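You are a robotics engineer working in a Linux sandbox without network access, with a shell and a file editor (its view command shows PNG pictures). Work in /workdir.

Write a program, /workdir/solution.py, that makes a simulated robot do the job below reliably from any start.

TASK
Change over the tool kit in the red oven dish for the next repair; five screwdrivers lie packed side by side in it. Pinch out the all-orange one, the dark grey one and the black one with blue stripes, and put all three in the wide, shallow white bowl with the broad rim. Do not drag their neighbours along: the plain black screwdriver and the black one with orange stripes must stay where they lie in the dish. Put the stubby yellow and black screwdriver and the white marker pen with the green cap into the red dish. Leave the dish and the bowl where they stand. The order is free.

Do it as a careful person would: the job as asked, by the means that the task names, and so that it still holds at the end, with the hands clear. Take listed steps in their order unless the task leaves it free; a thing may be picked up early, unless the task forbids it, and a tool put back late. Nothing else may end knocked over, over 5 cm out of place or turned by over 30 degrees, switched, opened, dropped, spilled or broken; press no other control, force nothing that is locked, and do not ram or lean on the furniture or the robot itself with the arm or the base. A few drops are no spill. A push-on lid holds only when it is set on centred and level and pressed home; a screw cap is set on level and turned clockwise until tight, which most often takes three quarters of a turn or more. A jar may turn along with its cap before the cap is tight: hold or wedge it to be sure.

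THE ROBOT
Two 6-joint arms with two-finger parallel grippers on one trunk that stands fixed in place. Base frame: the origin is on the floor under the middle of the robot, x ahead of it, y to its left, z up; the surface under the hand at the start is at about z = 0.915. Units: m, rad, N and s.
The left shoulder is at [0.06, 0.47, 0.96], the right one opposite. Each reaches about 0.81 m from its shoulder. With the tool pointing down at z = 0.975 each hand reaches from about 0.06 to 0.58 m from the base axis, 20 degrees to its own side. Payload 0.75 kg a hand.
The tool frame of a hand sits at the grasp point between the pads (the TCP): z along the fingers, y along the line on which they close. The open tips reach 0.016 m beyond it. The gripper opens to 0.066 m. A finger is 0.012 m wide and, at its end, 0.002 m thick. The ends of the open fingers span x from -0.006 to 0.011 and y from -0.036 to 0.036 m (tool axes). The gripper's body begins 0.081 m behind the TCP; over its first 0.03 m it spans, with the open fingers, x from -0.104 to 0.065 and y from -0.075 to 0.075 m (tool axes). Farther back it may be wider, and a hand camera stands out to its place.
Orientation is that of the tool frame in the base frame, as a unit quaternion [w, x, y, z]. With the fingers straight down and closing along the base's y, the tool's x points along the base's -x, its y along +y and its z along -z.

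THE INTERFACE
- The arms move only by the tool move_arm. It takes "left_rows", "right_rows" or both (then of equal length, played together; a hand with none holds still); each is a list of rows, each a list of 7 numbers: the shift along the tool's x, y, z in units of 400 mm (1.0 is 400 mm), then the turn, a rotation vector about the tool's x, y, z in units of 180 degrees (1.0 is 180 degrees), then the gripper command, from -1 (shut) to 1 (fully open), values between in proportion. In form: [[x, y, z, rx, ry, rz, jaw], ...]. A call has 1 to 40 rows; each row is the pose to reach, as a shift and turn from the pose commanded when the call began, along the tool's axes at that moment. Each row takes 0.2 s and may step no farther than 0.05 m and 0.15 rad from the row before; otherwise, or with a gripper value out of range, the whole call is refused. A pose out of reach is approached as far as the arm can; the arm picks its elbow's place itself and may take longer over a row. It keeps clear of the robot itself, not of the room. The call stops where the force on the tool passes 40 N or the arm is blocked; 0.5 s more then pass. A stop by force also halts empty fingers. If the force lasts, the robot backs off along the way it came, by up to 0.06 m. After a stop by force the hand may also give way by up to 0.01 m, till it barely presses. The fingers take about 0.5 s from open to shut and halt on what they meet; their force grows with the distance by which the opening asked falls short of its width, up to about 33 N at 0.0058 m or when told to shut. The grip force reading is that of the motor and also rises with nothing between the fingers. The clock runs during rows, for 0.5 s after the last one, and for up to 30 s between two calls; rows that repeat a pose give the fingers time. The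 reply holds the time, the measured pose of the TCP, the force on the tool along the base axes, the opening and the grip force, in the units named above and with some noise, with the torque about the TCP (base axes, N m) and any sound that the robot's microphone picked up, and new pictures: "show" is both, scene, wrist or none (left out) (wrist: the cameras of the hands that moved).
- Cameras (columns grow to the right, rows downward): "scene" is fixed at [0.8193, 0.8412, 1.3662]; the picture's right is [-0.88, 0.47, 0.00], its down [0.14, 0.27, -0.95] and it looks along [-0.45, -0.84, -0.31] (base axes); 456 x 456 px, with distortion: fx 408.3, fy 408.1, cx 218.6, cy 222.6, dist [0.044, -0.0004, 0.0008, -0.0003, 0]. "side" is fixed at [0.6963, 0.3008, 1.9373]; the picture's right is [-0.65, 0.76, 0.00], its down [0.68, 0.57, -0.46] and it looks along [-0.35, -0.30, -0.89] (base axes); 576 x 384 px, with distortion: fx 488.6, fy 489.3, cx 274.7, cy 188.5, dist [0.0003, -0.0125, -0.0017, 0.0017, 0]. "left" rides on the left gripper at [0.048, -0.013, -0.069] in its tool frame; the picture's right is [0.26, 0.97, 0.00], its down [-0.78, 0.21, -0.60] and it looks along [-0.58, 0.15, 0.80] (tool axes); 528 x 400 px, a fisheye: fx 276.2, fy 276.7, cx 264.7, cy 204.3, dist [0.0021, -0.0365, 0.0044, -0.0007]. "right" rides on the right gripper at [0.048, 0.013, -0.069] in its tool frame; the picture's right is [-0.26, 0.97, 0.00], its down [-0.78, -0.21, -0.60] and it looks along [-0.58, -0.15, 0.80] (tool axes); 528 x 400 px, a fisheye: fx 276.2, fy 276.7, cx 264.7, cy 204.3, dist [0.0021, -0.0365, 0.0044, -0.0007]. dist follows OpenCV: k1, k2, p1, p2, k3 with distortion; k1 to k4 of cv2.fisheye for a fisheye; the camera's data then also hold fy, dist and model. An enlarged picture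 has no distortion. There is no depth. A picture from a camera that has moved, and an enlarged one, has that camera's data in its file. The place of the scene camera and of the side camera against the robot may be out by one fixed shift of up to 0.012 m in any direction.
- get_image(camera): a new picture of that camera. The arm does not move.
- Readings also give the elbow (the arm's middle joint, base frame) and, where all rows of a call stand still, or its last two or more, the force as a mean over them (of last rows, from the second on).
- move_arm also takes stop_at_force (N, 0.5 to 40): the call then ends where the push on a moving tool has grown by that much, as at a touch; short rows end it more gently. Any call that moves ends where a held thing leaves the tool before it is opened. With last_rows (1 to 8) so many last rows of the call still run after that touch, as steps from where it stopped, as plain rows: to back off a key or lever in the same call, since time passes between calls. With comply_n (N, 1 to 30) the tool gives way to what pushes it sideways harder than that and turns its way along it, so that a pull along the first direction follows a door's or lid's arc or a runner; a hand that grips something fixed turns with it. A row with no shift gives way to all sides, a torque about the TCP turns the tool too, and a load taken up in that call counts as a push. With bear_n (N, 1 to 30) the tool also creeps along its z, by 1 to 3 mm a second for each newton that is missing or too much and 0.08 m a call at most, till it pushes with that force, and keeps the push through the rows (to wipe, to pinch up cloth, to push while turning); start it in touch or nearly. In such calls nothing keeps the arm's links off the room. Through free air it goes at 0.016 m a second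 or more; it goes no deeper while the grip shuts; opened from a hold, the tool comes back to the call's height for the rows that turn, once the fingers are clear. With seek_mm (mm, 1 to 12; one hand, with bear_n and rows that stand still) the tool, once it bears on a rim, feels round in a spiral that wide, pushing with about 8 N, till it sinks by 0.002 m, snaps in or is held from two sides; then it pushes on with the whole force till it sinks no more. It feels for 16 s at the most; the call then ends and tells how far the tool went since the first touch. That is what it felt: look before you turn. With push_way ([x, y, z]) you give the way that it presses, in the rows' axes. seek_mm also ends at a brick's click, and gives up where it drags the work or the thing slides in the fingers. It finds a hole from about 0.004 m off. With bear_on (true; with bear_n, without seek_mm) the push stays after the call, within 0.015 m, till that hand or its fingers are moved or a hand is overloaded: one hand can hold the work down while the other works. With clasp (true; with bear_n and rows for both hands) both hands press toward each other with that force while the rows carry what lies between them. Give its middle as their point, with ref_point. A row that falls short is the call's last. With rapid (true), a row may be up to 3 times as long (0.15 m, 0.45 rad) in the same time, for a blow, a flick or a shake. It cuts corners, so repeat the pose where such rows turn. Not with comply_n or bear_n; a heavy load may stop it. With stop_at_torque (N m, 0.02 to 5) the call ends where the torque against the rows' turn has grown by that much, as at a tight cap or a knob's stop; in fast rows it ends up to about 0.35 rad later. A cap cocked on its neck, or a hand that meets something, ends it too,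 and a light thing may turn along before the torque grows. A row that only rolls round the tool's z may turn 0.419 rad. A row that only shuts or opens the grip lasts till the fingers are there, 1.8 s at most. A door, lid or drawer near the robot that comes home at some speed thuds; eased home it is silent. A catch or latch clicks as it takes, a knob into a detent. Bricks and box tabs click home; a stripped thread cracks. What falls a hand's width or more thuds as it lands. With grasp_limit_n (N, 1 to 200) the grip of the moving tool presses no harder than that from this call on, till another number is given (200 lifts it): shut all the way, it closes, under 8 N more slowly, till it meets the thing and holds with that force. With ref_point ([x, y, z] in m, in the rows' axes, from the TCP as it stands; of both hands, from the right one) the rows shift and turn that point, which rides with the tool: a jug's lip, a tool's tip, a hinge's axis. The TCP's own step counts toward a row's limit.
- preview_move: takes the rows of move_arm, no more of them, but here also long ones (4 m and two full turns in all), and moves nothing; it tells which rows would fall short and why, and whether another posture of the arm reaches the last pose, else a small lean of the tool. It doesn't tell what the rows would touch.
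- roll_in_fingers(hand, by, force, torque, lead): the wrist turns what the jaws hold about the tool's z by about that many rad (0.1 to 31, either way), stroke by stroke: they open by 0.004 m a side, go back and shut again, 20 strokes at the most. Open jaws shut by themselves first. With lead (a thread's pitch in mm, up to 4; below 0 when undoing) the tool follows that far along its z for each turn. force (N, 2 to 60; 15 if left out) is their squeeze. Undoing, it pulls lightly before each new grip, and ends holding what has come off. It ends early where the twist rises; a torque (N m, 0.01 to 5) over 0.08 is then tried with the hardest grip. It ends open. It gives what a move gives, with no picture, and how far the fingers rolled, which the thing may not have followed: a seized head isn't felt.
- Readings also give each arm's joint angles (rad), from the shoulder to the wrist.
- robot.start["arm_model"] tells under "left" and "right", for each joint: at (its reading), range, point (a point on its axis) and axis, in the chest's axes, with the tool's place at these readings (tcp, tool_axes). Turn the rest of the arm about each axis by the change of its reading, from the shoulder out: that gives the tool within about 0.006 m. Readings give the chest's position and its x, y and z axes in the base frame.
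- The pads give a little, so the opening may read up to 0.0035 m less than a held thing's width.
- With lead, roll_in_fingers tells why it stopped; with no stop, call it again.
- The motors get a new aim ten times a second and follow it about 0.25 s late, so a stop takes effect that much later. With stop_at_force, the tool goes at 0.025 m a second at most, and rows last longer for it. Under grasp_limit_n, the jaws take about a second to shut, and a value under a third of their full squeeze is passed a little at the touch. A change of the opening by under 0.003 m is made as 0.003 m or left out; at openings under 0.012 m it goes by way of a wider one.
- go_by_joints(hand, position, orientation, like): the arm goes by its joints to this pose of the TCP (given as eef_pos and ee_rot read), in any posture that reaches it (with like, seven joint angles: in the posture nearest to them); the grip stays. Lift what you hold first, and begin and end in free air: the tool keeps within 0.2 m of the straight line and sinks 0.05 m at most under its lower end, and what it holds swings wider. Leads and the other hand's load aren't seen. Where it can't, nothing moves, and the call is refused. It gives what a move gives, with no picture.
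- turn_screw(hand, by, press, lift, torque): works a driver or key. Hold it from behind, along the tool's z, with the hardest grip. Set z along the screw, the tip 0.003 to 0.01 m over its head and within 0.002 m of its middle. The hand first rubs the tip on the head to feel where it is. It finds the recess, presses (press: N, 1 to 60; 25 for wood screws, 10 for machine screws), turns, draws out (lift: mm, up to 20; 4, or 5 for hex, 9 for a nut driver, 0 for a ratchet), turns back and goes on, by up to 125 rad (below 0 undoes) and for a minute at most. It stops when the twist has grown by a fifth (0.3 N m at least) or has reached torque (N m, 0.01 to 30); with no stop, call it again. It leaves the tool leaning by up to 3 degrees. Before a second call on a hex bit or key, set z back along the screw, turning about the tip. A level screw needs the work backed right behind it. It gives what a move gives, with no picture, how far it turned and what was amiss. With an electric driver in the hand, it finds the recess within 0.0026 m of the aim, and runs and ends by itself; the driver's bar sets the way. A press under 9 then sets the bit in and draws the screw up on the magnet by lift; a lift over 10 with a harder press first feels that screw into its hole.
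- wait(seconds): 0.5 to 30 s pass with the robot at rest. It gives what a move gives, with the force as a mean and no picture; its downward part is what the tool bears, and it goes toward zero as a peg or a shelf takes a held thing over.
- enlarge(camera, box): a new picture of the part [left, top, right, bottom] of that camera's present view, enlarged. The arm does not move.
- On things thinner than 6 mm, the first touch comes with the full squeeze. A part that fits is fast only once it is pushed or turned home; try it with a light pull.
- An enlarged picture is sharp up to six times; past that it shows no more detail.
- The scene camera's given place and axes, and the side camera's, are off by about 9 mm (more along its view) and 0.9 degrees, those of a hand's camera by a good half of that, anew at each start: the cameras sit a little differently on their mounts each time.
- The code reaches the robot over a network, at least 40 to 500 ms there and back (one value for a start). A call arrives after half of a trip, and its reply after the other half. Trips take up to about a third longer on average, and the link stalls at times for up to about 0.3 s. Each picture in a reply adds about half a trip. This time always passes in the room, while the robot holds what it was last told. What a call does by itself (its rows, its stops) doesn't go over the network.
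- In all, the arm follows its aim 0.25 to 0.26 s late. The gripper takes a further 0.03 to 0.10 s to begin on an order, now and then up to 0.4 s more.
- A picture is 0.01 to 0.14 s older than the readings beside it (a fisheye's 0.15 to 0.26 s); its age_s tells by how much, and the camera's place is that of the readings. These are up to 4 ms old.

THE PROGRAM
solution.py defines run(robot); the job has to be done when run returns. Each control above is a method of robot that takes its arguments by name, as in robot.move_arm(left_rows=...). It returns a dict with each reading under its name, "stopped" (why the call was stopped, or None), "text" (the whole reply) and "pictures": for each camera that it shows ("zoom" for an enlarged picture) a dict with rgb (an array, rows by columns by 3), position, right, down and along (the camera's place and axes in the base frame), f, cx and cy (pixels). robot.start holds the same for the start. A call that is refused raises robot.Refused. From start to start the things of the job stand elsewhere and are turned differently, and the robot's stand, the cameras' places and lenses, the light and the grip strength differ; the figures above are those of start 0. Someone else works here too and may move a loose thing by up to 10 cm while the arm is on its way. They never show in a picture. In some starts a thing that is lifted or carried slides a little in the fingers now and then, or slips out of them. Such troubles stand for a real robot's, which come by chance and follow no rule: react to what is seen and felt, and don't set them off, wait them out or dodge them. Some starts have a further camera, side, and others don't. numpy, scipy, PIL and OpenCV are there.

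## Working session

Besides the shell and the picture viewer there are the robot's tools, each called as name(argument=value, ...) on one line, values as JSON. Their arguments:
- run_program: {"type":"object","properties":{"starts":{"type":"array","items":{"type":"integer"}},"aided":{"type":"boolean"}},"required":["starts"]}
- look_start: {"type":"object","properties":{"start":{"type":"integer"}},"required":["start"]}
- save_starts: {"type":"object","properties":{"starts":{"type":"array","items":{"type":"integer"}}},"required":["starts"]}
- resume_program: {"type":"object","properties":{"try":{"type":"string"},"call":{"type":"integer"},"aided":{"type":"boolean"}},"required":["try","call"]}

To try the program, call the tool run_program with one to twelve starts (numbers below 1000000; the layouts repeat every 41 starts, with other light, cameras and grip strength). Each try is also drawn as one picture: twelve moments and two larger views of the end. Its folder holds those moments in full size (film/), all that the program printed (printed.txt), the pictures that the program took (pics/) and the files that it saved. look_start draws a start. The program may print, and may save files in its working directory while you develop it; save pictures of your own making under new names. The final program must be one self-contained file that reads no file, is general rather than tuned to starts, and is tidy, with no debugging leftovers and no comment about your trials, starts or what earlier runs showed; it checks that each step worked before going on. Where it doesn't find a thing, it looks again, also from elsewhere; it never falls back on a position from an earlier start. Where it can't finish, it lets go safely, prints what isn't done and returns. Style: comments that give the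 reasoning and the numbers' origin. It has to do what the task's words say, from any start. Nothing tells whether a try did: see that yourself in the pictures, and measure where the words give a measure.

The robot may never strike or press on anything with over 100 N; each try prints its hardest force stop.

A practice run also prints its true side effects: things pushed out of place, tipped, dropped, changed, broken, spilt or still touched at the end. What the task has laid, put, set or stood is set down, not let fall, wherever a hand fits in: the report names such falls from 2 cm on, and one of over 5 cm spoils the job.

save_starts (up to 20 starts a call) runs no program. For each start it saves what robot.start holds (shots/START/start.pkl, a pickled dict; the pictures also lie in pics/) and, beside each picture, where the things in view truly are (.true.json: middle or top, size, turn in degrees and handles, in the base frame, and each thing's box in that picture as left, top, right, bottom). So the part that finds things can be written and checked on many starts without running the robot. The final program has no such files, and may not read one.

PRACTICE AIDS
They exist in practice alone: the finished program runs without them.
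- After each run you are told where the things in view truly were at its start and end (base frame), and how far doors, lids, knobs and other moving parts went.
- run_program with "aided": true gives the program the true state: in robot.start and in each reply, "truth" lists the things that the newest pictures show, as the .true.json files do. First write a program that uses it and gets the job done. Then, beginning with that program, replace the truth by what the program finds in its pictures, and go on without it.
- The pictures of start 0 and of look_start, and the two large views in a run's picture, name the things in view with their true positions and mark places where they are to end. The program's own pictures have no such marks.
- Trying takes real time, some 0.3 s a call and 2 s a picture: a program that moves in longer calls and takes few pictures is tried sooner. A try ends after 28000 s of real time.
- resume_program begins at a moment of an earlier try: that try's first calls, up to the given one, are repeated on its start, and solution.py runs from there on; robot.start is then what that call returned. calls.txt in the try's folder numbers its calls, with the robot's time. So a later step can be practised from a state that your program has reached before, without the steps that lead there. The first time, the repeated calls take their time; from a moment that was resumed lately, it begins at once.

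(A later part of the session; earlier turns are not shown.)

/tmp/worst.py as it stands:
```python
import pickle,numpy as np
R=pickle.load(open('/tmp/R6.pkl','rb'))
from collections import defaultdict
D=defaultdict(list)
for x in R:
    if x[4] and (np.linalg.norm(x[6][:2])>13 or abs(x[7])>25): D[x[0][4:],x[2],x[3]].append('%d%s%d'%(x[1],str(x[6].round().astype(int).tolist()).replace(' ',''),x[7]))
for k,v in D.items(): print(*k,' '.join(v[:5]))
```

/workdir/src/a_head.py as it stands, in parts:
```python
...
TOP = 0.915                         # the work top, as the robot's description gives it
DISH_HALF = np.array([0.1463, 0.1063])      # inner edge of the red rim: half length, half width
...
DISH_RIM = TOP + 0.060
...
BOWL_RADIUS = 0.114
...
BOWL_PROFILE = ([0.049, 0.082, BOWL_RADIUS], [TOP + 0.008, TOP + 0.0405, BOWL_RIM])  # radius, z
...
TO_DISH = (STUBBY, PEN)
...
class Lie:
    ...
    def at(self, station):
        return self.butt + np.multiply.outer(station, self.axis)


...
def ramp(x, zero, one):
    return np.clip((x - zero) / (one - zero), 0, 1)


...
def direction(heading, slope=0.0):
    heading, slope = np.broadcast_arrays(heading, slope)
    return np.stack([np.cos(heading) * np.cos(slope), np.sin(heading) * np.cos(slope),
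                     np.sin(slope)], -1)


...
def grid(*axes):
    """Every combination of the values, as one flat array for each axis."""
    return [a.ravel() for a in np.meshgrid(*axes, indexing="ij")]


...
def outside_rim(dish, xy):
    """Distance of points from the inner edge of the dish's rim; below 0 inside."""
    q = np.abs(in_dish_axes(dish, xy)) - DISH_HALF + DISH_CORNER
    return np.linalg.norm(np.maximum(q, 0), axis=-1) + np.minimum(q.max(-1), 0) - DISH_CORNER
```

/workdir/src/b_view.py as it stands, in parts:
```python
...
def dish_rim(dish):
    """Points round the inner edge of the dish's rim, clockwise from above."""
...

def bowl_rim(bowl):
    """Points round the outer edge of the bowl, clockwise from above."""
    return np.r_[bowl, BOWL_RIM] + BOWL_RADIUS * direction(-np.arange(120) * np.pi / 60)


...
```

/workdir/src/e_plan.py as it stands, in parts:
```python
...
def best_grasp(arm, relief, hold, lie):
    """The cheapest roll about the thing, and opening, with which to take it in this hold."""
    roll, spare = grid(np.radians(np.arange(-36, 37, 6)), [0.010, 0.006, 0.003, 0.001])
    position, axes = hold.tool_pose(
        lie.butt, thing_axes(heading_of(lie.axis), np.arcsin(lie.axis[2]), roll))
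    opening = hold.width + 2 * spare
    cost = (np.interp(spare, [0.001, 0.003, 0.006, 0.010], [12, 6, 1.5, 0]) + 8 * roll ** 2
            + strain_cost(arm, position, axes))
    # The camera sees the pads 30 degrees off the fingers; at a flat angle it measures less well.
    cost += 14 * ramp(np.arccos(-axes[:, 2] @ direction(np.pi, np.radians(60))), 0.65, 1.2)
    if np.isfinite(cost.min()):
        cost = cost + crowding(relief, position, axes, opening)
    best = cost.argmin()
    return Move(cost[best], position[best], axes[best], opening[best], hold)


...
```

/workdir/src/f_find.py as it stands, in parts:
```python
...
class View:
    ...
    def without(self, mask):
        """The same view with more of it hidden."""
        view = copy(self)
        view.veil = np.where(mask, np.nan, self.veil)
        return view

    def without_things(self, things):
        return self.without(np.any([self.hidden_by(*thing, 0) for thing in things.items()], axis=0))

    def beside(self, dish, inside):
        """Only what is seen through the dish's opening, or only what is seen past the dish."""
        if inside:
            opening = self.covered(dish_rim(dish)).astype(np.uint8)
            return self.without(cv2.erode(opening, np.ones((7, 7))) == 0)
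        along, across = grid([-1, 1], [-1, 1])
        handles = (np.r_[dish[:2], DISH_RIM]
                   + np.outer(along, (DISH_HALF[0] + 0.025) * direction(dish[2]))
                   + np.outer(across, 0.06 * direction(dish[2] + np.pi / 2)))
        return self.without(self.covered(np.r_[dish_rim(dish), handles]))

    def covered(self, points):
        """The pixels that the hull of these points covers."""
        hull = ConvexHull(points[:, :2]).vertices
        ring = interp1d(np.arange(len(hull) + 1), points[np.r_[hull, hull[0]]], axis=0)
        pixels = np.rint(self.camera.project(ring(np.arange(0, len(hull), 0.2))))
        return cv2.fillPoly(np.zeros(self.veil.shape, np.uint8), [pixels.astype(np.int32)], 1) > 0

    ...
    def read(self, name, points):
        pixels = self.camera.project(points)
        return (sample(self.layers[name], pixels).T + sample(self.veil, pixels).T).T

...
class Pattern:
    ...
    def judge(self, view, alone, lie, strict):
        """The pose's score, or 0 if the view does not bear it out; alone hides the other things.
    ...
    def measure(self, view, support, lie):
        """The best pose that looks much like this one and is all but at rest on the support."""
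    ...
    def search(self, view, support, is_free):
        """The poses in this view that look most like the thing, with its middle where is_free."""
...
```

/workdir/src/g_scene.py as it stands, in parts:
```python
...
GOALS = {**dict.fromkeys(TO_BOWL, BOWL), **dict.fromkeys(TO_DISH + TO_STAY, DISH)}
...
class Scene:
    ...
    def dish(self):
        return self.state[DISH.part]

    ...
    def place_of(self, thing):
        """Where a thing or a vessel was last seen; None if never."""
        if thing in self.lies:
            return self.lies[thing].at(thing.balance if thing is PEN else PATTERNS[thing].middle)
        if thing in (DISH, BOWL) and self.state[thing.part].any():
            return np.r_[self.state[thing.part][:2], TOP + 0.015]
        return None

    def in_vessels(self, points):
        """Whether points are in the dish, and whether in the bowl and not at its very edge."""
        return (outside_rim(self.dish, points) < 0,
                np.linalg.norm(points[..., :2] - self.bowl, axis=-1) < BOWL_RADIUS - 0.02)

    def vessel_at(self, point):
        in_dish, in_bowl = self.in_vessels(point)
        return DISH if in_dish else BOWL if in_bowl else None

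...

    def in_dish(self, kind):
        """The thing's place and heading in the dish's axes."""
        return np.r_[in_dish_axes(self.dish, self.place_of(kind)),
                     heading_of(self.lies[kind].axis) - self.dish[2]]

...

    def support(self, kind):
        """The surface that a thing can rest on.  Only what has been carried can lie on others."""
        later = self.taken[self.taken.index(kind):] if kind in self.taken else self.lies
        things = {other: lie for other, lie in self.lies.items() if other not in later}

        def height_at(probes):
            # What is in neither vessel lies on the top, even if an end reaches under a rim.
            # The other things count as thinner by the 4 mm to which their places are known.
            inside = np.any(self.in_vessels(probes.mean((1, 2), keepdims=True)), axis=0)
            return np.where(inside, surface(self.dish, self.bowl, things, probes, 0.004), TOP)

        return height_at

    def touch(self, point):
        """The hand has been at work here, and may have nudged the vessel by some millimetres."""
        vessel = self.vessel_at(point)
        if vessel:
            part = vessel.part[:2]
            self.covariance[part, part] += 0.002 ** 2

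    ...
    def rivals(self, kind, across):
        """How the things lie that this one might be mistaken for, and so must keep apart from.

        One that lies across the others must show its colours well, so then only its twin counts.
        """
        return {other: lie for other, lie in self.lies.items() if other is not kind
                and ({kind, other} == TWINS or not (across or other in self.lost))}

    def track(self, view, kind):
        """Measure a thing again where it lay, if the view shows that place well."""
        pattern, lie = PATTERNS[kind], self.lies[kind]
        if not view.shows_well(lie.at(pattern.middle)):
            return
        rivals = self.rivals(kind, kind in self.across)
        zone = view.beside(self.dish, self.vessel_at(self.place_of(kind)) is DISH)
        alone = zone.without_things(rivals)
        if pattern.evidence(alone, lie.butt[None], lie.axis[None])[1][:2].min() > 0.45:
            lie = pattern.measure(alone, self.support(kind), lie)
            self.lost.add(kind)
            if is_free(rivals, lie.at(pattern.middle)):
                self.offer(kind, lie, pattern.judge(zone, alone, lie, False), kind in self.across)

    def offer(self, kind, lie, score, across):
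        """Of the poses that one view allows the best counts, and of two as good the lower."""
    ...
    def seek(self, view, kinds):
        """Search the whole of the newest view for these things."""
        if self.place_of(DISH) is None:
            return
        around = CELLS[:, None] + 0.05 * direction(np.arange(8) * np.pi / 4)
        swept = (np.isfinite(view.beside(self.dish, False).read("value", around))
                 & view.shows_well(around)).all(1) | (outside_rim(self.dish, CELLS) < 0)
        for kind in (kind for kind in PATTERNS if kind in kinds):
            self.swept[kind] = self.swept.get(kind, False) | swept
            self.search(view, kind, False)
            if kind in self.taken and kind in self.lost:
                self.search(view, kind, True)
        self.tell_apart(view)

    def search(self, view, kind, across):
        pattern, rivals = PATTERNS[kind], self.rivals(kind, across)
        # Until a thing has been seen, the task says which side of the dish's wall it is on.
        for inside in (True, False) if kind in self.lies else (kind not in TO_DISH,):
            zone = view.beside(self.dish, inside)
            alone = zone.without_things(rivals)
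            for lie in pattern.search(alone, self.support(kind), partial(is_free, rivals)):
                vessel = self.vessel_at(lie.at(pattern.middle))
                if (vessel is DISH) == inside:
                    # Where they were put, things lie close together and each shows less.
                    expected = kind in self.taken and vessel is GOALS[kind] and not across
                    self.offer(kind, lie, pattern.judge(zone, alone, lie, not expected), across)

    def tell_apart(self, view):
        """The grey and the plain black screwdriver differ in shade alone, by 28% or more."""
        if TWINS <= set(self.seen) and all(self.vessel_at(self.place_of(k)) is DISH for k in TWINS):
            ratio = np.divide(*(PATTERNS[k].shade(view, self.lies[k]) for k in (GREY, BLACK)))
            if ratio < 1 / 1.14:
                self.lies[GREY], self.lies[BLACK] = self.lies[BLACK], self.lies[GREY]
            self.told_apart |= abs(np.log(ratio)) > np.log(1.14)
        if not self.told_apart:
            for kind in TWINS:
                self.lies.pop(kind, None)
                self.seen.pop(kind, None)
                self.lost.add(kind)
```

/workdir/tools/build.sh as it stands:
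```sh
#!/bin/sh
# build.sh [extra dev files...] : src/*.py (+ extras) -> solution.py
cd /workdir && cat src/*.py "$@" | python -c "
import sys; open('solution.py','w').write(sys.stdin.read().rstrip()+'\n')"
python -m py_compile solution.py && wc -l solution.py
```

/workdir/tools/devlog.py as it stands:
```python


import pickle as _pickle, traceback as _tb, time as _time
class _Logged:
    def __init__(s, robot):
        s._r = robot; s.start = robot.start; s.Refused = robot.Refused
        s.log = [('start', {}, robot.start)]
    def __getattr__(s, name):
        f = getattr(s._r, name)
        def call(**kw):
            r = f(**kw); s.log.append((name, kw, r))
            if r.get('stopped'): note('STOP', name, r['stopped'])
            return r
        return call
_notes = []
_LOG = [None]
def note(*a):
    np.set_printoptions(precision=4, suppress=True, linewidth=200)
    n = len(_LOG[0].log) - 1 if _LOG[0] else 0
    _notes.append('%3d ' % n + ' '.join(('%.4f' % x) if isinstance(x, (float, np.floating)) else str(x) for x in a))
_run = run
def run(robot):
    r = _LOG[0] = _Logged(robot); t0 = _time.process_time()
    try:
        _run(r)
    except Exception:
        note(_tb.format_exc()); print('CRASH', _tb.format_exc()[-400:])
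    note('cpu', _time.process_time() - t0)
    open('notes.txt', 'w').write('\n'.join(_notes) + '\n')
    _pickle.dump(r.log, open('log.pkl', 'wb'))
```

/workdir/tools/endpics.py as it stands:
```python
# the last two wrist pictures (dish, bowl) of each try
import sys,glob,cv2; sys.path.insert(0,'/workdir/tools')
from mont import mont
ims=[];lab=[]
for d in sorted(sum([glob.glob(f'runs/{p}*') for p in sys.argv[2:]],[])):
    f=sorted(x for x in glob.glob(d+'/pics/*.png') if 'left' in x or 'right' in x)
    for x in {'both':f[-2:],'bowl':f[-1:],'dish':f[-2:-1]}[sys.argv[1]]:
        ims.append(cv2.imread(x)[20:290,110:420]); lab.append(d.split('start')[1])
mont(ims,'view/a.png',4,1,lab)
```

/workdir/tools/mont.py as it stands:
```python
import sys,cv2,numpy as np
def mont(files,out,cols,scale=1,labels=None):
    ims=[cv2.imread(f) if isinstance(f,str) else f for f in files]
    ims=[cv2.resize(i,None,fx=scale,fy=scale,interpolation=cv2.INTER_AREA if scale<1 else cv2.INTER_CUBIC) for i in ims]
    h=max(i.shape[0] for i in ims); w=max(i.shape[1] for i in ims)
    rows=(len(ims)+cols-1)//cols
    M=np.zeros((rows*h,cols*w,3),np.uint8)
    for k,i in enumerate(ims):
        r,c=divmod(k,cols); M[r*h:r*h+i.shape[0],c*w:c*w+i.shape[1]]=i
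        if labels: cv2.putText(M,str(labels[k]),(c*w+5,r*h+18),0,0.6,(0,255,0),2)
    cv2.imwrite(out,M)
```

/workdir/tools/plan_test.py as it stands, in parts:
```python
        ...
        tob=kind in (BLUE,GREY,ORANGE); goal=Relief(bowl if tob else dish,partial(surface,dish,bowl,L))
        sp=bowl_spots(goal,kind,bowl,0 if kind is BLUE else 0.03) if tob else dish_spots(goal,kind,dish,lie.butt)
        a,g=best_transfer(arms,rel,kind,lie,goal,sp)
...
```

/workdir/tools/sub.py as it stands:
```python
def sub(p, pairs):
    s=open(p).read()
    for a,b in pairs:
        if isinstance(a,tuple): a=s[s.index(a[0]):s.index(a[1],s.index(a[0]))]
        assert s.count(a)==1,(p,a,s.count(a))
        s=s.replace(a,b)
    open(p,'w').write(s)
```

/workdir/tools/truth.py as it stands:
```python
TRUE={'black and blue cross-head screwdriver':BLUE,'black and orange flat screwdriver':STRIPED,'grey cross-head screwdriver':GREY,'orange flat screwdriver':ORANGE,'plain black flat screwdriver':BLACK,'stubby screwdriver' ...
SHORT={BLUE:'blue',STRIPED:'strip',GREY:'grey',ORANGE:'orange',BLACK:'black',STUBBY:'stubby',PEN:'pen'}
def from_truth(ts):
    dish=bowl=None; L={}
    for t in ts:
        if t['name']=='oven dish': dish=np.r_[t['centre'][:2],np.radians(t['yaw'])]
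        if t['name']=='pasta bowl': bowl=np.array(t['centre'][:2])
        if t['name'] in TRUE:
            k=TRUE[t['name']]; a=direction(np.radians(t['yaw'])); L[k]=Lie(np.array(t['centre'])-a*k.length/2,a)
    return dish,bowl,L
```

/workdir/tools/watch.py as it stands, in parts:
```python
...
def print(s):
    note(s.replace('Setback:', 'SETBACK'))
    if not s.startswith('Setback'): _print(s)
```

```bash
cd /workdir && grep -n "in_vessels\|beside(\|\.support(\|vessel_at" src/*.py tools/*.py | grep -v "^src/g_scene" ; python - <<'E'
import sys; sys.path.insert(0,'tools')
from sub import sub
sub('src/f_find.py',[(('    def beside(self, dish, inside):','    def covered(self, points):'),
'''    def through(self, rim):
        """Only what is seen through this opening."""
        return self.without(cv2.erode(self.covered(rim).astype(np.uint8), np.ones((7, 7))) == 0)

    def past(self, outline):
        """Only what is seen past something with this outline."""
        return self.without(self.covered(outline))

''')])
sub('src/b_view.py',[('def bowl_rim(bowl):','''def dish_outline(dish):
    """The rim and the outer corners of the handles."""
    along, across = grid([-1, 1], [-1, 1])
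    return np.r_[dish_rim(dish), np.r_[dish[:2], DISH_RIM]
                 + np.outer(along, (DISH_HALF[0] + 0.025) * direction(dish[2]))
                 + np.outer(across, 0.06 * direction(dish[2] + np.pi / 2))]


def bowl_rim(bowl):''')])
sub('src/g_scene.py',[
(('    def in_vessels(self, points):','    def in_dish(self, kind):'),
'''    def vessel_at(self, point, bowl_radius=BOWL_RADIUS):
        """The vessel that a point is in; None beside both, and under the bowl's broad rim."""
        radius = np.linalg.norm(point[:2] - self.bowl)
        if radius < bowl_radius and point[2] > np.interp(radius, *BOWL_PROFILE) - 0.01:
            return BOWL
        return DISH if outside_rim(self.dish, point) < 0 else None

    def is_home(self, kind):
        """Whether the thing has been seen with both its handle and its middle well in its goal."""
        return kind in set(self.lies) - self.lost and all(
            self.vessel_at(point, BOWL_RADIUS - 0.02) is GOALS[kind]
            for point in (self.place_of(kind), self.lies[kind].at(kind.length / 2)))

'''),
(('    def support(self, kind):','    def touch(self, point):'),
'''    def support(self, kind, vessel):
        """The surface that a thing rests on in this vessel, or with None on the bare top."""
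        if vessel is None:
            return lambda points: np.full(points.shape[:-1], TOP)
        # Only what has been carried can lie on others.  They count as thinner by the 4 mm to which
        # their places are known.
        later = self.taken[self.taken.index(kind):] if kind in self.taken else self.lies
        things = {other: lie for other, lie in self.lies.items() if other not in later}
        return partial(surface, self.dish, self.bowl, things, thinner=0.004)

    def zone(self, view, vessel):
        """What of the view can show a thing in this vessel, or with None on the bare top."""
        if vessel is DISH:
            return view.through(dish_rim(self.dish))
        view = view.past(dish_outline(self.dish))
        return view if vessel is BOWL or BOWL in self.lost else view.past(bowl_rim(self.bowl))

'''),
('''        rivals = self.rivals(kind, kind in self.across)
        zone = view.beside(self.dish, self.vessel_at(self.place_of(kind)) is DISH)
''','''        rivals, vessel = self.rivals(kind, kind in self.across), self.vessel_at(self.place_of(kind))
        zone = self.zone(view, vessel)
'''),
('pattern.measure(alone, self.support(kind), lie)','pattern.measure(alone, self.support(kind, vessel), lie)'),
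('np.isfinite(view.beside(self.dish, False).read("value", around))','np.isfinite(self.zone(view, BOWL).read("value", around))'),
(('        # Until a thing has been seen, the task says','    def tell_apart'),
'''        # Until a thing has been seen, the task says where it is.
        first = None if kind in TO_DISH else DISH
        for vessel in (DISH, BOWL, None) if kind in self.lies else (first,):
            zone = self.zone(view, vessel)
            alone = zone.without_things(rivals)
            for lie in pattern.search(alone, self.support(kind, vessel), partial(is_free, rivals)):
                if self.vessel_at(lie.at(pattern.middle)) is vessel:
                    # Where they were put, things lie close together and each shows less.
                    expected = kind in self.taken and vessel is GOALS[kind] and not across
                    self.offer(kind, lie, pattern.judge(zone, alone, lie, not expected), across)

'''),
])
E
cat tools/lib.py | head -30; awk 'length>100' src/*.py; time python tools/ev6.py 017 019; python /tmp/worst.py
```

```text
src/f_find.py:76:    def beside(self, dish, inside):
src/h_job.py:172:        if scene.vessel_at(lie.at(kind.balance)) is None:
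tools/ev2.py:10:        w=v.beside(d['dish'],inside)
tools/ev4.py:18:            if k not in Lt or k in S.lost or S.vessel_at(S.place_of(k)) is BOWL: continue
tools/ev4.py:19:            P=PATTERNS[k]; z=v.beside(S.dish,S.vessel_at(S.place_of(k)) is DISH); al=S.without_others(z,k)
import sys,glob,pickle,time,os
sys.path.insert(0,'/workdir/tools')
exec(''.join(open(f).read() for f in sorted(glob.glob('/workdir/src/*.py'))))
exec(open('/workdir/tools/truth.py').read())
np.set_printoptions(precision=4,suppress=True,linewidth=200)
from mont import mont
class FakeRobot:
    def __init__(s,start): s.start=start
def load(run): return pickle.load(open(glob.glob(f'/workdir/runs/{run}*')[0]+'/log.pkl','rb'))
def note(*a): print(*a)
def draw(im,cam,kind,lie,col,z=1,off=(0,0)):
    s=np.unique(np.r_[kind.stations]); P=lie.at(s); n=unit(np.cross(lie.axis,P-cam.position))*kind.radius(s)[:,None]
    px=(cam.project(np.r_[P+n,(P-n)[::-1]])-off+.5)*z-.5
    cv2.polylines(im,[np.rint(px*8).astype(np.int32)],True,col,1,cv2.LINE_AA,3)
def crop(pic,cam,kind,lies,size=300):
    c=cam.project(lies[0].at(np.array([-.02,kind.length/2,kind.length+.01]))); h=int(min(max(np.abs(c-c[1]).max(),40),200)); o=(c[1]-h).astype(int)
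    im=cv2.warpAffine(pic['rgb'][...,::-1],np.array([[1,0,-o[0]],[0,1,-o[1]]],float),(2*h,2*h)); z=size/(2*h); im=cv2.resize(im,(size,size),interpolation=cv2.INTER_CUBIC)
    for l,col in zip(lies,((0,255,0),(255,0,255))): draw(im,cam,kind,l,col,z,o)
    return im
lost at end [] cpu 32.0
bowl blue seen 128 lost 14 across 0 xy 50/90/98/max [ 2.   3.9  8.3 17. ] z [-2.4 -1.7 -0.6  0.2  0.7] flips 0
bowl grey seen 112 lost 0 across 0 xy 50/90/98/max [ 3.3 14.3 22.7 25.6] z [-1.4 -0.8  0.5  4.  10.9] flips 0
bowl orange seen 68 lost 1 across 0 xy 50/90/98/max [ 2.8 11.4 13.2 16.2] z [-7.2 -5.1 -0.2  1.4  3.8] flips 0
dish blue seen 894 lost 0 across 0 xy 50/90/98/max [ 2.1  4.5  6.4 11.3] z [-4.5 -3.9 -1.4  0.2  0.6] flips 0
dish stubby seen 127 lost 0 across 0 xy 50/90/98/max [2.1 3.7 5.5 6.4] z [-3.8 -1.2 -0.3  0.3  1. ] flips 0
top stubby seen 206 lost 4 across 0 xy 50/90/98/max [ 3.1  7.  10.6 14.7] z [-3.7 -3.  -1.8  0.6  1.8] flips 0
start49 grey bowl 141[-25,4,9]-10
start53 pen top 96[-6,-14,-1]-2
start54 blue bowl 74[13,-11,-1]8
start57 grey bowl 91[-13,1,2]11
start210 grey bowl 62[-10,-12,2]-2
start212 stubby top 49[7,11,-3]16
start212 pen top 105[-12,6,0]1
start223 blue bowl 72[-12,-12,-3]4
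start223 orange bowl 85[8,-10,0]15 147[-13,-1,1]-9 185[-13,-1,0]-11 189[-14,-8,1]-9
start223 grey bowl 193[-16,-2,8]1 195[-22,-2,12]8
start224 grey bowl 68[-19,-4,8]5 93[-22,-4,13]6 113[-9,-12,2]10 133[-12,-7,4]11 141[-11,-8,2]9
start226 grey bowl 68[-7,-12,6]-3
start228 grey bowl 46[-20,-6,11]0 75[-19,-17,4]16
real	5m43.658s
user	11m10.657s
sys	0m1.487s
```

```bash
cd /workdir && sed -i 's/0 if kind is BLUE else 0.03) if tob/0 if kind is BLUE else 0.03,[L[k].at(k.balance) for k in TO_DISH]) if tob/' tools/plan_test.py && (python tools/plan_test.py $(seq 0 20) > /tmp/p1.txt & python tools/plan_test.py $(seq 21 40) > /tmp/p2.txt; wait); cat /tmp/p1.txt /tmp/p2.txt > /tmp/p.txt; grep -c . /tmp/p.txt; grep NONE /tmp/p.txt; grep "^18 " /tmp/p.txt | cut -c1-190; python - <<'E'
import re,numpy as np
R=[]
for l in open('/tmp/p.txt'):
    m=re.match(r'(\d+) (\w+)\s+(\w) g ([\d.]+).*\| r ([\d.]+).*sink ([-\d.]+)',l)
    if m: R.append((int(m[1]),m[2],float(m[4]),float(m[5]),float(m[6])))
for k in ('blue','grey','orange','stubby','pen'):
    r=[x for x in R if x[1]==k]
    print(k,'g',np.percentile([x[2] for x in r],[50,90,100]).round(1),max(r,key=lambda x:x[2])[0],'r',np.percentile([x[3] for x in r],[50,90,100]).round(1),max(r,key=lambda x:x[3])[0],'sink',max(x[4] for x in r))
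E
tools/build.sh tools/truth.py tools/watch.py tools/devlog.py
```

```text
205
18 blue   r g 1.7 st 0.122 ax [-0.94 -0.34] op 0.025 lean 23 b 1.04| r 17.8 lean 31 b 0.50 head 170 slope 6 com [-0.02  -0.017  0.964] mid 0.054 sink 0.011 t 1.8
18 grey   r g 0.4 st 0.117 ax [-0.94 -0.34] op 0.025 lean 20 b 1.16| r 20.1 lean 35 b 0.43 head 170 slope 0 com [-0.017  0.023  0.964] mid 0.049 sink 0.017 t 2.1
18 orange r g 0.4 st 0.108 ax [-0.94 -0.34] op 0.025 lean 20 b 1.30| r 12.2 lean 39 b 0.74 head 180 slope -5 com [ 0.008 -0.04   0.971] mid 0.041 sink 0.002 t 1.9
18 stubby r g 6.0 st 0.013 ax [0.91 0.42] op 0.052 lean 27 b 0.86| r 1.0 lean 18 b 1.30 head 90 slope -6 com [ 0.    -0.05   0.938] mid 0.039 sink 0.002 t 0.6
18 pen    l g 1.6 st 0.060 ax [0.91 0.42] op 0.037 lean 24 b 1.78| r 2.4 lean 24 b 0.81 head -89 slope 0 com [-0.025  0.05   0.932] mid 0.058 sink 0.002 t 1.2
blue g [1.7 1.7 6.9] 32 r [11.9 16.8 22.1] 26 sink 0.018
grey g [0.4 0.4 4.8] 11 r [13.8 19.2 28.9] 26 sink 0.017
orange g [4.8 6.3 6.3] 9 r [17.1 23.2 28.5] 26 sink 0.024
stubby g [ 2.5  9.9 35.6] 13 r [1.  1.1 1.2] 13 sink 0.003
pen g [1.6 2.7 6.7] 2 r [1.2 3.5 6.5] 33 sink 0.008
1859 solution.py<string>:744: RuntimeWarning: invalid value encountered in arccos
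<string>:744: RuntimeWarning: invalid value encountered in arccos
```

```bash
cd /workdir && cat src/*.py | sed -n 744p; grep -n "arccos\|arcsin" src/*.py | cut -c1-150; python - <<'E'
import sys; sys.path.insert(0,'tools')
from sub import sub
sub('src/e_plan.py',[('cost += 14 * ramp(np.arccos(-axes[:, 2] @ direction(np.pi, np.radians(60))), 0.65, 1.2)',
'cost += 14 * ramp(-axes[:, 2] @ direction(np.pi, np.radians(60)), np.cos(0.65), np.cos(1.2))')])
E
awk 'length>100' src/*.py; tools/build.sh tools/truth.py tools/watch.py tools/devlog.py
```

```text
    cost += 14 * ramp(np.arccos(-axes[:, 2] @ direction(np.pi, np.radians(60))), 0.65, 1.2)
src/d_arm.py:77:        bend = np.arccos(np.clip(span / (2 * self.upper * self.fore), -1, 1))
src/d_arm.py:82:                         np.arccos(np.clip(rest[..., 0, 0], -1, 1)),
src/e_plan.py:237:        lie.butt, thing_axes(heading_of(lie.axis), np.arcsin(lie.axis[2]), roll))
src/e_plan.py:242:    cost += 14 * ramp(np.arccos(-axes[:, 2] @ direction(np.pi, np.radians(60))), 0.65, 1.2)
src/f_find.py:58:        axes = thing_axes(heading_of(lie.axis), np.arcsin(lie.axis[2]), 0)
src/f_find.py:278:        point, heading, slope = lie.at(self.middle), heading_of(lie.axis), np.arcsin(lie.axis[2])
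1859 solution.py
```

run_program(starts=[223,228,224,229,230,232,233,234], aided=true)

```text
start 223: the program ran to its end; ended at 343 s after 142 calls; force stops 0; side effects: none; picture: runs/020_start223/film.png
truly, at the start (base frame, m): grey cross-head screwdriver middle [0.432, -0.07, 0.936], turned -90.0 degrees; pasta bowl middle [0.67, -0.08, 0.937], turned -90.0 degrees; black and blue cross-head screwdriver middle [0.5, -0.08, 0.937], turned -90.0 degrees; orange flat screwdriver middle [0.397, -0.065, 0.935], turned -90.0 degrees; stubby screwdriver middle [0.662, -0.228, 0.931], turned -7.0 degrees; oven dish middle [0.43, -0.08, 0.945], turned -90.0 degrees; marker pen middle [0.411, 0.3, 0.924], turned -83.0 degrees; plain black flat screwdriver middle [0.362, -0.07, 0.936], turned -90.0 degrees; black and orange flat screwdriver middle [0.466, -0.078, 0.935], turned -90.0 degrees; multimeter dial middle [0.629, 0.22, 0.95], turned to -60.0 degrees (shut -60.0, open 60.0); red probe middle [0.639, 0.145, 0.921], turned -180.0 degrees; centre right drawer middle [0.487, -0.241, 0.752], slid to 0.0 (shut 0.0, open 0.42)
truly, at the end (base frame, m): grey cross-head screwdriver middle [0.624, -0.046, 0.953], turned 169.0 degrees; pasta bowl middle [0.67, -0.079, 0.937], turned -89.0 degrees; black and blue cross-head screwdriver middle [0.602, -0.085, 0.961], turned 165.0 degrees; orange flat screwdriver middle [0.66, -0.116, 0.97], turned -176.0 degrees; stubby screwdriver middle [0.409, -0.12, 0.935], turned 106.0 degrees; oven dish middle [0.43, -0.08, 0.945], turned -90.0 degrees; marker pen middle [0.418, -0.032, 0.93], turned -91.0 degrees; long cross-head screwdriver middle [0.578, 0.563, 0.928], turned -87.0 degrees
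truly, parts that move: multimeter dial turns from -60 (shut) to 60 (open) degrees: -60 at the start, -60 to -60 on the way, -60 at the end; centre right drawer slides from 0 (shut) to 420 (open) mm: 0 at the start, 0 to 0 on the way, 0 at the end; centre left drawer slides from 0 (shut) to 420 (open) mm: 0 at the start, 0 to 0 on the way, 0 at the end

start 228: the program ran to its end; ended at 294 s after 119 calls; force stops 0; side effects: none; picture: runs/020_start228/film.png
truly, at the start (base frame, m): grey cross-head screwdriver middle [0.432, -0.17, 0.936], turned -90.0 degrees; pasta bowl middle [0.701, -0.185, 0.937], turned -178.0 degrees; black and blue cross-head screwdriver middle [0.5, -0.18, 0.937], turned -90.0 degrees; orange flat screwdriver middle [0.397, -0.165, 0.935], turned -90.0 degrees; stubby screwdriver middle [0.64, -0.353, 0.931], turned -169.0 degrees; oven dish middle [0.43, -0.18, 0.945], turned -90.0 degrees; marker pen middle [0.422, 0.111, 0.924], turned -148.0 degrees; plain black flat screwdriver middle [0.362, -0.17, 0.936], turned -90.0 degrees; black and orange flat screwdriver middle [0.466, -0.178, 0.935], turned -90.0 degrees; long cross-head screwdriver middle [0.578, 0.463, 0.928], turned -87.0 degrees; probe thermometer middle [0.625, 0.455, 0.923], turned -90.0 degrees; outer right drawer middle [0.487, 0.505, 0.752], slid to 0.0 (shut 0.0, open 0.42)
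truly, at the end (base frame, m): grey cross-head screwdriver middle [0.664, -0.138, 0.954], turned 162.0 degrees; pasta bowl middle [0.701, -0.185, 0.937], turned -178.0 degrees; black and blue cross-head screwdriver middle [0.656, -0.166, 0.953], turned 154.0 degrees; orange flat screwdriver middle [0.65, -0.196, 0.951], turned 150.0 degrees; stubby screwdriver middle [0.413, -0.215, 0.935], turned 76.0 degrees; oven dish middle [0.43, -0.18, 0.945], turned -90.0 degrees; marker pen middle [0.417, -0.135, 0.93], turned -105.0 degrees; long cross-head screwdriver middle [0.578, 0.463, 0.928], turned -87.0 degrees; plain black flat screwdriver middle [0.368, -0.17, 0.934], turned -91.0 degrees; probe thermometer middle [0.625, 0.455, 0.923], turned -90.0 degrees; black and orange flat screwdriver middle [0.473, -0.177, 0.933], turned -89.0 degrees; outer right drawer middle [0.487, 0.505, 0.752], slid to 0.0 (shut 0.0, open 0.42)
truly, parts that move: outer right drawer slides from 0 (shut) to 420 (open) mm: 0 at the start, 0 to 0 on the way, 0 at the end; centre right drawer slides from 0 (shut) to 420 (open) mm: 0 at the start, 0 to 0 on the way, 0 at the end; multimeter dial turns from -60 (shut) to 60 (open) degrees: -60 at the start, -60 to -60 on the way, -60 at the end; centre left drawer slides from 0 (shut) to 420 (open) mm: 0 at the start, 0 to 0 on the way, 0 at the end

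start 224: the program ran to its end; ended at 352 s after 150 calls; force stops 0; side effects: none; picture: runs/020_start224/film.png
truly, at the start (base frame, m): grey cross-head screwdriver middle [0.432, -0.07, 0.936], turned -90.0 degrees; pasta bowl middle [0.67, -0.08, 0.937], turned -90.0 degrees; black and blue cross-head screwdriver middle [0.5, -0.08, 0.937], turned -90.0 degrees; orange flat screwdriver middle [0.397, -0.065, 0.935], turned -90.0 degrees; stubby screwdriver middle [0.628, -0.323, 0.931], turned -132.0 degrees; oven dish middle [0.43, -0.08, 0.945], turned -90.0 degrees; marker pen middle [0.324, 0.241, 0.924], turned -173.0 degrees; plain black flat screwdriver middle [0.362, -0.07, 0.936], turned -90.0 degrees; black and orange flat screwdriver middle [0.466, -0.078, 0.935], turned -90.0 degrees; multimeter dial middle [0.629, 0.22, 0.95], turned to -60.0 degrees (shut -60.0, open 60.0); red probe middle [0.639, 0.145, 0.921], turned -180.0 degrees
truly, at the end (base frame, m): grey cross-head screwdriver middle [0.62, -0.107, 0.953], turned -119.0 degrees; pasta bowl middle [0.67, -0.08, 0.937], turned -90.0 degrees; black and blue cross-head screwdriver middle [0.645, -0.127, 0.954], turned -120.0 degrees; orange flat screwdriver middle [0.682, -0.127, 0.95], turned -115.0 degrees; stubby screwdriver middle [0.395, -0.131, 0.938], turned 179.0 degrees; oven dish middle [0.43, -0.08, 0.945], turned -90.0 degrees; marker pen middle [0.417, -0.03, 0.93], turned -89.0 degrees; long cross-head screwdriver middle [0.578, 0.563, 0.928], turned -87.0 degrees
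truly, parts that move: multimeter dial turns from -60 (shut) to 60 (open) degrees: -60 at the start, -60 to -60 on the way, -60 at the end; centre right drawer slides from 0 (shut) to 420 (open) mm: 0 at the start, 0 to 0 on the way, 0 at the end; centre left drawer slides from 0 (shut) to 420 (open) mm: 0 at the start, 0 to 0 on the way, 0 at the end

start 229: the program ran to its end; ended at 297 s after 134 calls; force stops 0; side effects: none; picture: runs/020_start229/film.png
truly, at the start (base frame, m): grey cross-head screwdriver middle [0.382, -0.02, 0.936], turned -90.0 degrees; pasta bowl middle [0.62, -0.03, 0.937], turned -90.0 degrees; black and blue cross-head screwdriver middle [0.45, -0.03, 0.937], turned -90.0 degrees; orange flat screwdriver middle [0.347, -0.015, 0.935], turned -90.0 degrees; stubby screwdriver middle [0.658, -0.196, 0.931], turned 27.0 degrees; oven dish middle [0.38, -0.03, 0.945], turned -90.0 degrees; marker pen middle [0.295, 0.272, 0.924], turned 130.0 degrees; plain black flat screwdriver middle [0.312, -0.02, 0.936], turned -90.0 degrees; black and orange flat screwdriver middle [0.416, -0.028, 0.935], turned -90.0 degrees; multimeter dial middle [0.579, 0.27, 0.95], turned to -60.0 degrees (shut -60.0, open 60.0); red probe middle [0.589, 0.195, 0.921], turned -180.0 degrees; multimeter middle [0.6, 0.27, 0.93], turned -90.0 degrees
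truly, at the end (base frame, m): grey cross-head screwdriver middle [0.574, -0.067, 0.953], turned -114.0 degrees; pasta bowl middle [0.619, -0.033, 0.937], turned -93.0 degrees; black and blue cross-head screwdriver middle [0.595, -0.096, 0.956], turned -119.0 degrees; orange flat screwdriver middle [0.596, 0.025, 0.959], turned 165.0 degrees; stubby screwdriver middle [0.328, -0.08, 0.948], turned 158.0 degrees; oven dish middle [0.38, -0.03, 0.945], turned -90.0 degrees; marker pen middle [0.377, 0.018, 0.93], turned -90.0 degrees; multimeter dial middle [0.579, 0.27, 0.95], turned to -60.0 degrees (shut -60.0, open 60.0); long cross-head screwdriver middle [0.528, 0.613, 0.928], turned -87.0 degrees; multimeter middle [0.6, 0.27, 0.93], turned -90.0 degrees; probe thermometer middle [0.575, 0.605, 0.923], turned -90.0 degrees
truly, parts that move: multimeter dial turns from -60 (shut) to 60 (open) degrees: -60 at the start, -60 to -60 on the way, -60 at the end

start 230: the program ran to its end; ended at 280 s after 119 calls; force stops 0; side effects: none; picture: runs/020_start230/film.png
truly, at the start (base frame, m): grey cross-head screwdriver middle [0.382, -0.12, 0.936], turned -90.0 degrees; pasta bowl middle [0.666, -0.141, 0.937], turned -8.0 degrees; black and blue cross-head screwdriver middle [0.45, -0.13, 0.937], turned -90.0 degrees; orange flat screwdriver middle [0.347, -0.115, 0.935], turned -90.0 degrees; stubby screwdriver middle [0.614, -0.348, 0.931], turned 5.0 degrees; oven dish middle [0.38, -0.13, 0.945], turned -90.0 degrees; marker pen middle [0.285, 0.118, 0.924], turned -137.0 degrees; plain black flat screwdriver middle [0.312, -0.12, 0.936], turned -90.0 degrees; black and orange flat screwdriver middle [0.416, -0.128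, 0.935], turned -90.0 degrees; long cross-head screwdriver middle [0.528, 0.513, 0.928], turned -87.0 degrees; probe thermometer middle [0.575, 0.505, 0.923], turned -90.0 degrees
truly, at the end (base frame, m): grey cross-head screwdriver middle [0.618, -0.152, 0.952], turned 165.0 degrees; pasta bowl middle [0.663, -0.139, 0.937], turned -4.0 degrees; black and blue cross-head screwdriver middle [0.617, -0.121, 0.953], turned 165.0 degrees; orange flat screwdriver middle [0.638, -0.096, 0.95], turned 166.0 degrees; stubby screwdriver middle [0.348, -0.173, 0.935], turned 90.0 degrees; oven dish middle [0.38, -0.13, 0.945], turned -90.0 degrees; marker pen middle [0.351, -0.081, 0.93], turned -75.0 degrees; long cross-head screwdriver middle [0.528, 0.513, 0.928], turned -87.0 degrees; probe thermometer middle [0.575, 0.505, 0.923], turned -90.0 degrees; plain black flat screwdriver middle [0.305, -0.12, 0.934], turned -90.0 degrees; black and orange flat screwdriver middle [0.408, -0.128, 0.933], turned -90.0 degrees
truly, parts that move: multimeter dial turns from -60 (shut) to 60 (open) degrees: -60 at the start, -60 to -60 on the way, -60 at the end

start 232: the program ran to its end; ended at 276 s after 126 calls; force stops 0; side effects: none; picture: runs/020_start232/film.png
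truly, at the start (base frame, m): grey cross-head screwdriver middle [0.432, -0.07, 0.936], turned -90.0 degrees; pasta bowl middle [0.69, -0.085, 0.937], turned -91.0 degrees; black and blue cross-head screwdriver middle [0.5, -0.08, 0.937], turned -90.0 degrees; orange flat screwdriver middle [0.397, -0.065, 0.935], turned -90.0 degrees; stubby screwdriver middle [0.621, -0.29, 0.931], turned -86.0 degrees; oven dish middle [0.43, -0.08, 0.945], turned -90.0 degrees; marker pen middle [0.471, 0.19, 0.924], turned -169.0 degrees; plain black flat screwdriver middle [0.362, -0.07, 0.936], turned -90.0 degrees; black and orange flat screwdriver middle [0.466, -0.078, 0.935], turned -90.0 degrees; multimeter dial middle [0.629, 0.22, 0.95], turned to -60.0 degrees (shut -60.0, open 60.0); red probe middle [0.639, 0.145, 0.921], turned -180.0 degrees
truly, at the end (base frame, m): grey cross-head screwdriver middle [0.642, -0.106, 0.952], turned 177.0 degrees; pasta bowl middle [0.688, -0.084, 0.937], turned -87.0 degrees; black and blue cross-head screwdriver middle [0.637, -0.076, 0.954], turned -174.0 degrees; orange flat screwdriver middle [0.658, -0.137, 0.957], turned -175.0 degrees; stubby screwdriver middle [0.42, -0.133, 0.935], turned -15.0 degrees; oven dish middle [0.43, -0.08, 0.945], turned -90.0 degrees; marker pen middle [0.419, -0.033, 0.93], turned 90.0 degrees
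truly, parts that move: multimeter dial turns from -60 (shut) to 60 (open) degrees: -60 at the start, -60 to -60 on the way, -60 at the end; centre right drawer slides from 0 (shut) to 420 (open) mm: 0 at the start, 0 to 0 on the way, 0 at the end; centre left drawer slides from 0 (shut) to 420 (open) mm: 0 at the start, 0 to 0 on the way, 0 at the end

start 233: the program ran to its end; ended at 317 s after 146 calls; force stops 0; side effects: none; picture: runs/020_start233/film.png
truly, at the start (base frame, m): grey cross-head screwdriver middle [0.382, -0.12, 0.936], turned -90.0 degrees; pasta bowl middle [0.677, -0.149, 0.937], turned 91.0 degrees; black and blue cross-head screwdriver middle [0.45, -0.13, 0.937], turned -90.0 degrees; orange flat screwdriver middle [0.347, -0.115, 0.935], turned -90.0 degrees; stubby screwdriver middle [0.642, -0.336, 0.931], turned -99.0 degrees; oven dish middle [0.38, -0.13, 0.945], turned -90.0 degrees; marker pen middle [0.287, 0.122, 0.924], turned -139.0 degrees; plain black flat screwdriver middle [0.312, -0.12, 0.936], turned -90.0 degrees; black and orange flat screwdriver middle [0.416, -0.128, 0.935], turned -90.0 degrees; long cross-head screwdriver middle [0.528, 0.513, 0.928], turned -87.0 degrees; probe thermometer middle [0.575, 0.505, 0.923], turned -90.0 degrees; black probe middle [0.589, 0.245, 0.921], turned 180.0 degrees; teaspoon middle [0.56, 0.72, 0.922], turned -2.0 degrees; centre right drawer middle [0.437, -0.291, 0.752], slid to 0.0 (shut 0.0, open 0.42)
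truly, at the end (base frame, m): grey cross-head screwdriver middle [0.618, -0.16, 0.956], turned 157.0 degrees; pasta bowl middle [0.677, -0.149, 0.937], turned 91.0 degrees; black and blue cross-head screwdriver middle [0.626, -0.132, 0.954], turned 160.0 degrees; orange flat screwdriver middle [0.657, -0.111, 0.949], turned 160.0 degrees; stubby screwdriver middle [0.356, -0.184, 0.935], turned -178.0 degrees; oven dish middle [0.38, -0.13, 0.945], turned -90.0 degrees; marker pen middle [0.353, -0.071, 0.93], turned -89.0 degrees; long cross-head screwdriver middle [0.528, 0.513, 0.928], turned -87.0 degrees; plain black flat screwdriver middle [0.303, -0.12, 0.934], turned -90.0 degrees; probe thermometer middle [0.575, 0.505, 0.923], turned -90.0 degrees; black and orange flat screwdriver middle [0.408, -0.127, 0.933], turned -90.0 degrees; black probe middle [0.589, 0.245, 0.921], turned 180.0 degrees
truly, parts that move: centre right drawer slides from 0 (shut) to 420 (open) mm: 0 at the start, 0 to 0 on the way, 0 at the end; multimeter dial turns from -60 (shut) to 60 (open) degrees: -60 at the start, -60 to -60 on the way, -60 at the end

start 234: the program ran to its end; ended at 268 s after 120 calls; force stops 0; side effects: none; picture: runs/020_start234/film.png
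truly, at the start (base frame, m): grey cross-head screwdriver middle [0.432, -0.12, 0.936], turned -90.0 degrees; pasta bowl middle [0.677, -0.143, 0.937], turned -177.0 degrees; black and blue cross-head screwdriver middle [0.5, -0.13, 0.937], turned -90.0 degrees; orange flat screwdriver middle [0.397, -0.115, 0.935], turned -90.0 degrees; stubby screwdriver middle [0.669, -0.317, 0.931], turned -44.0 degrees; oven dish middle [0.43, -0.13, 0.945], turned -90.0 degrees; marker pen middle [0.351, 0.18, 0.924], turned 167.0 degrees; plain black flat screwdriver middle [0.362, -0.12, 0.936], turned -90.0 degrees; black and orange flat screwdriver middle [0.466, -0.128, 0.935], turned -90.0 degrees; multimeter dial middle [0.629, 0.17, 0.95], turned to -60.0 degrees (shut -60.0, open 60.0); multimeter middle [0.65, 0.17, 0.93], turned -90.0 degrees; red probe middle [0.639, 0.095, 0.921], turned -180.0 degrees
truly, at the end (base frame, m): grey cross-head screwdriver middle [0.623, -0.147, 0.953], turned 152.0 degrees; pasta bowl middle [0.677, -0.143, 0.937], turned -176.0 degrees; black and blue cross-head screwdriver middle [0.634, -0.113, 0.954], turned 148.0 degrees; orange flat screwdriver middle [0.659, -0.18, 0.968], turned 176.0 degrees; stubby screwdriver middle [0.405, -0.177, 0.935], turned 136.0 degrees; oven dish middle [0.43, -0.13, 0.945], turned -90.0 degrees; marker pen middle [0.404, -0.08, 0.93], turned -90.0 degrees; long cross-head screwdriver middle [0.578, 0.513, 0.928], turned -87.0 degrees; plain black flat screwdriver middle [0.354, -0.12, 0.934], turned -90.0 degrees; probe thermometer middle [0.625, 0.505, 0.923], turned -90.0 degrees
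truly, parts that move: multimeter dial turns from -60 (shut) to 60 (open) degrees: -60 at the start, -60 to -60 on the way, -60 at the end; centre right drawer slides from 0 (shut) to 420 (open) mm: 0 at the start, 0 to 0 on the way, 0 at the end; centre left drawer slides from 0 (shut) to 420 (open) mm: 0 at the start, 0 to 0 on the way, 0 at the end
```

```bash
cd /workdir && python tools/rep.py 020 | cut -c1-260; for d in runs/020*; do echo $d; grep -E "Setback|Not done|Amiss" $d/printed.txt; done; python tools/endpics.py both 020
```

```text
020_start223 143 looks 32 <blue r8> 31:inhand 2.864 [6.2 0. -8.2] <grey r5> <orange r5> <stubby r7> <pen l2>
020_start224 151 looks 35 <blue r8> <grey r6> <orange r9> <stubby r1> 93:STOP move_arm stopped in row 1 (right hand): the held th 93:!stubby screwdriver slipped out. <stubby r0> <pen l2>
020_start228 120 looks 28 <blue r7> <grey r5> 39:HELD[10 3 8] 39:inhand -37.8 [-25.5 0. 67.3] <orange r5> <stubby r7> <pen r5>
020_start229 135 looks 30 <blue r8> 6:!black screwdriver with blue stripes has move <blue r12> 18:HELD[-31 2 -7] 21:HELD[0 1 -10] 24:HELD[-17 2 -3] <grey r5> 50:bowl[0 -3 3 -3] 51:bowl[-1 0 -3 0] <orange r5> <stubby r7> 93:HELD[6 24 -3] 97:HELD[-7 30 2] <pen l
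020_start230 120 looks 25 <blue r7> 20:bowl[-2 2 0 3] <grey r9> <orange r4> <stubby r0> <pen r2>
020_start232 127 looks 25 <blue r12> 20:r[-2 0 -5] 21:bowl[-1 1 2 3] 22:bowl[-1 1 -2 1] <grey r6> <orange r7> <stubby r4> <pen l2>
020_start233 147 looks 31 <blue r8> 16:!fingers missed the black screwdriver with bl <blue r5> <grey r5> <orange r4> <stubby r3> <pen l2>
020_start234 121 looks 25 <blue r6> <grey r5> <orange r4> <stubby r5> <pen l3>
runs/020_start223
runs/020_start224
runs/020_start228
runs/020_start229
runs/020_start230
runs/020_start232
runs/020_start233
runs/020_start234
```

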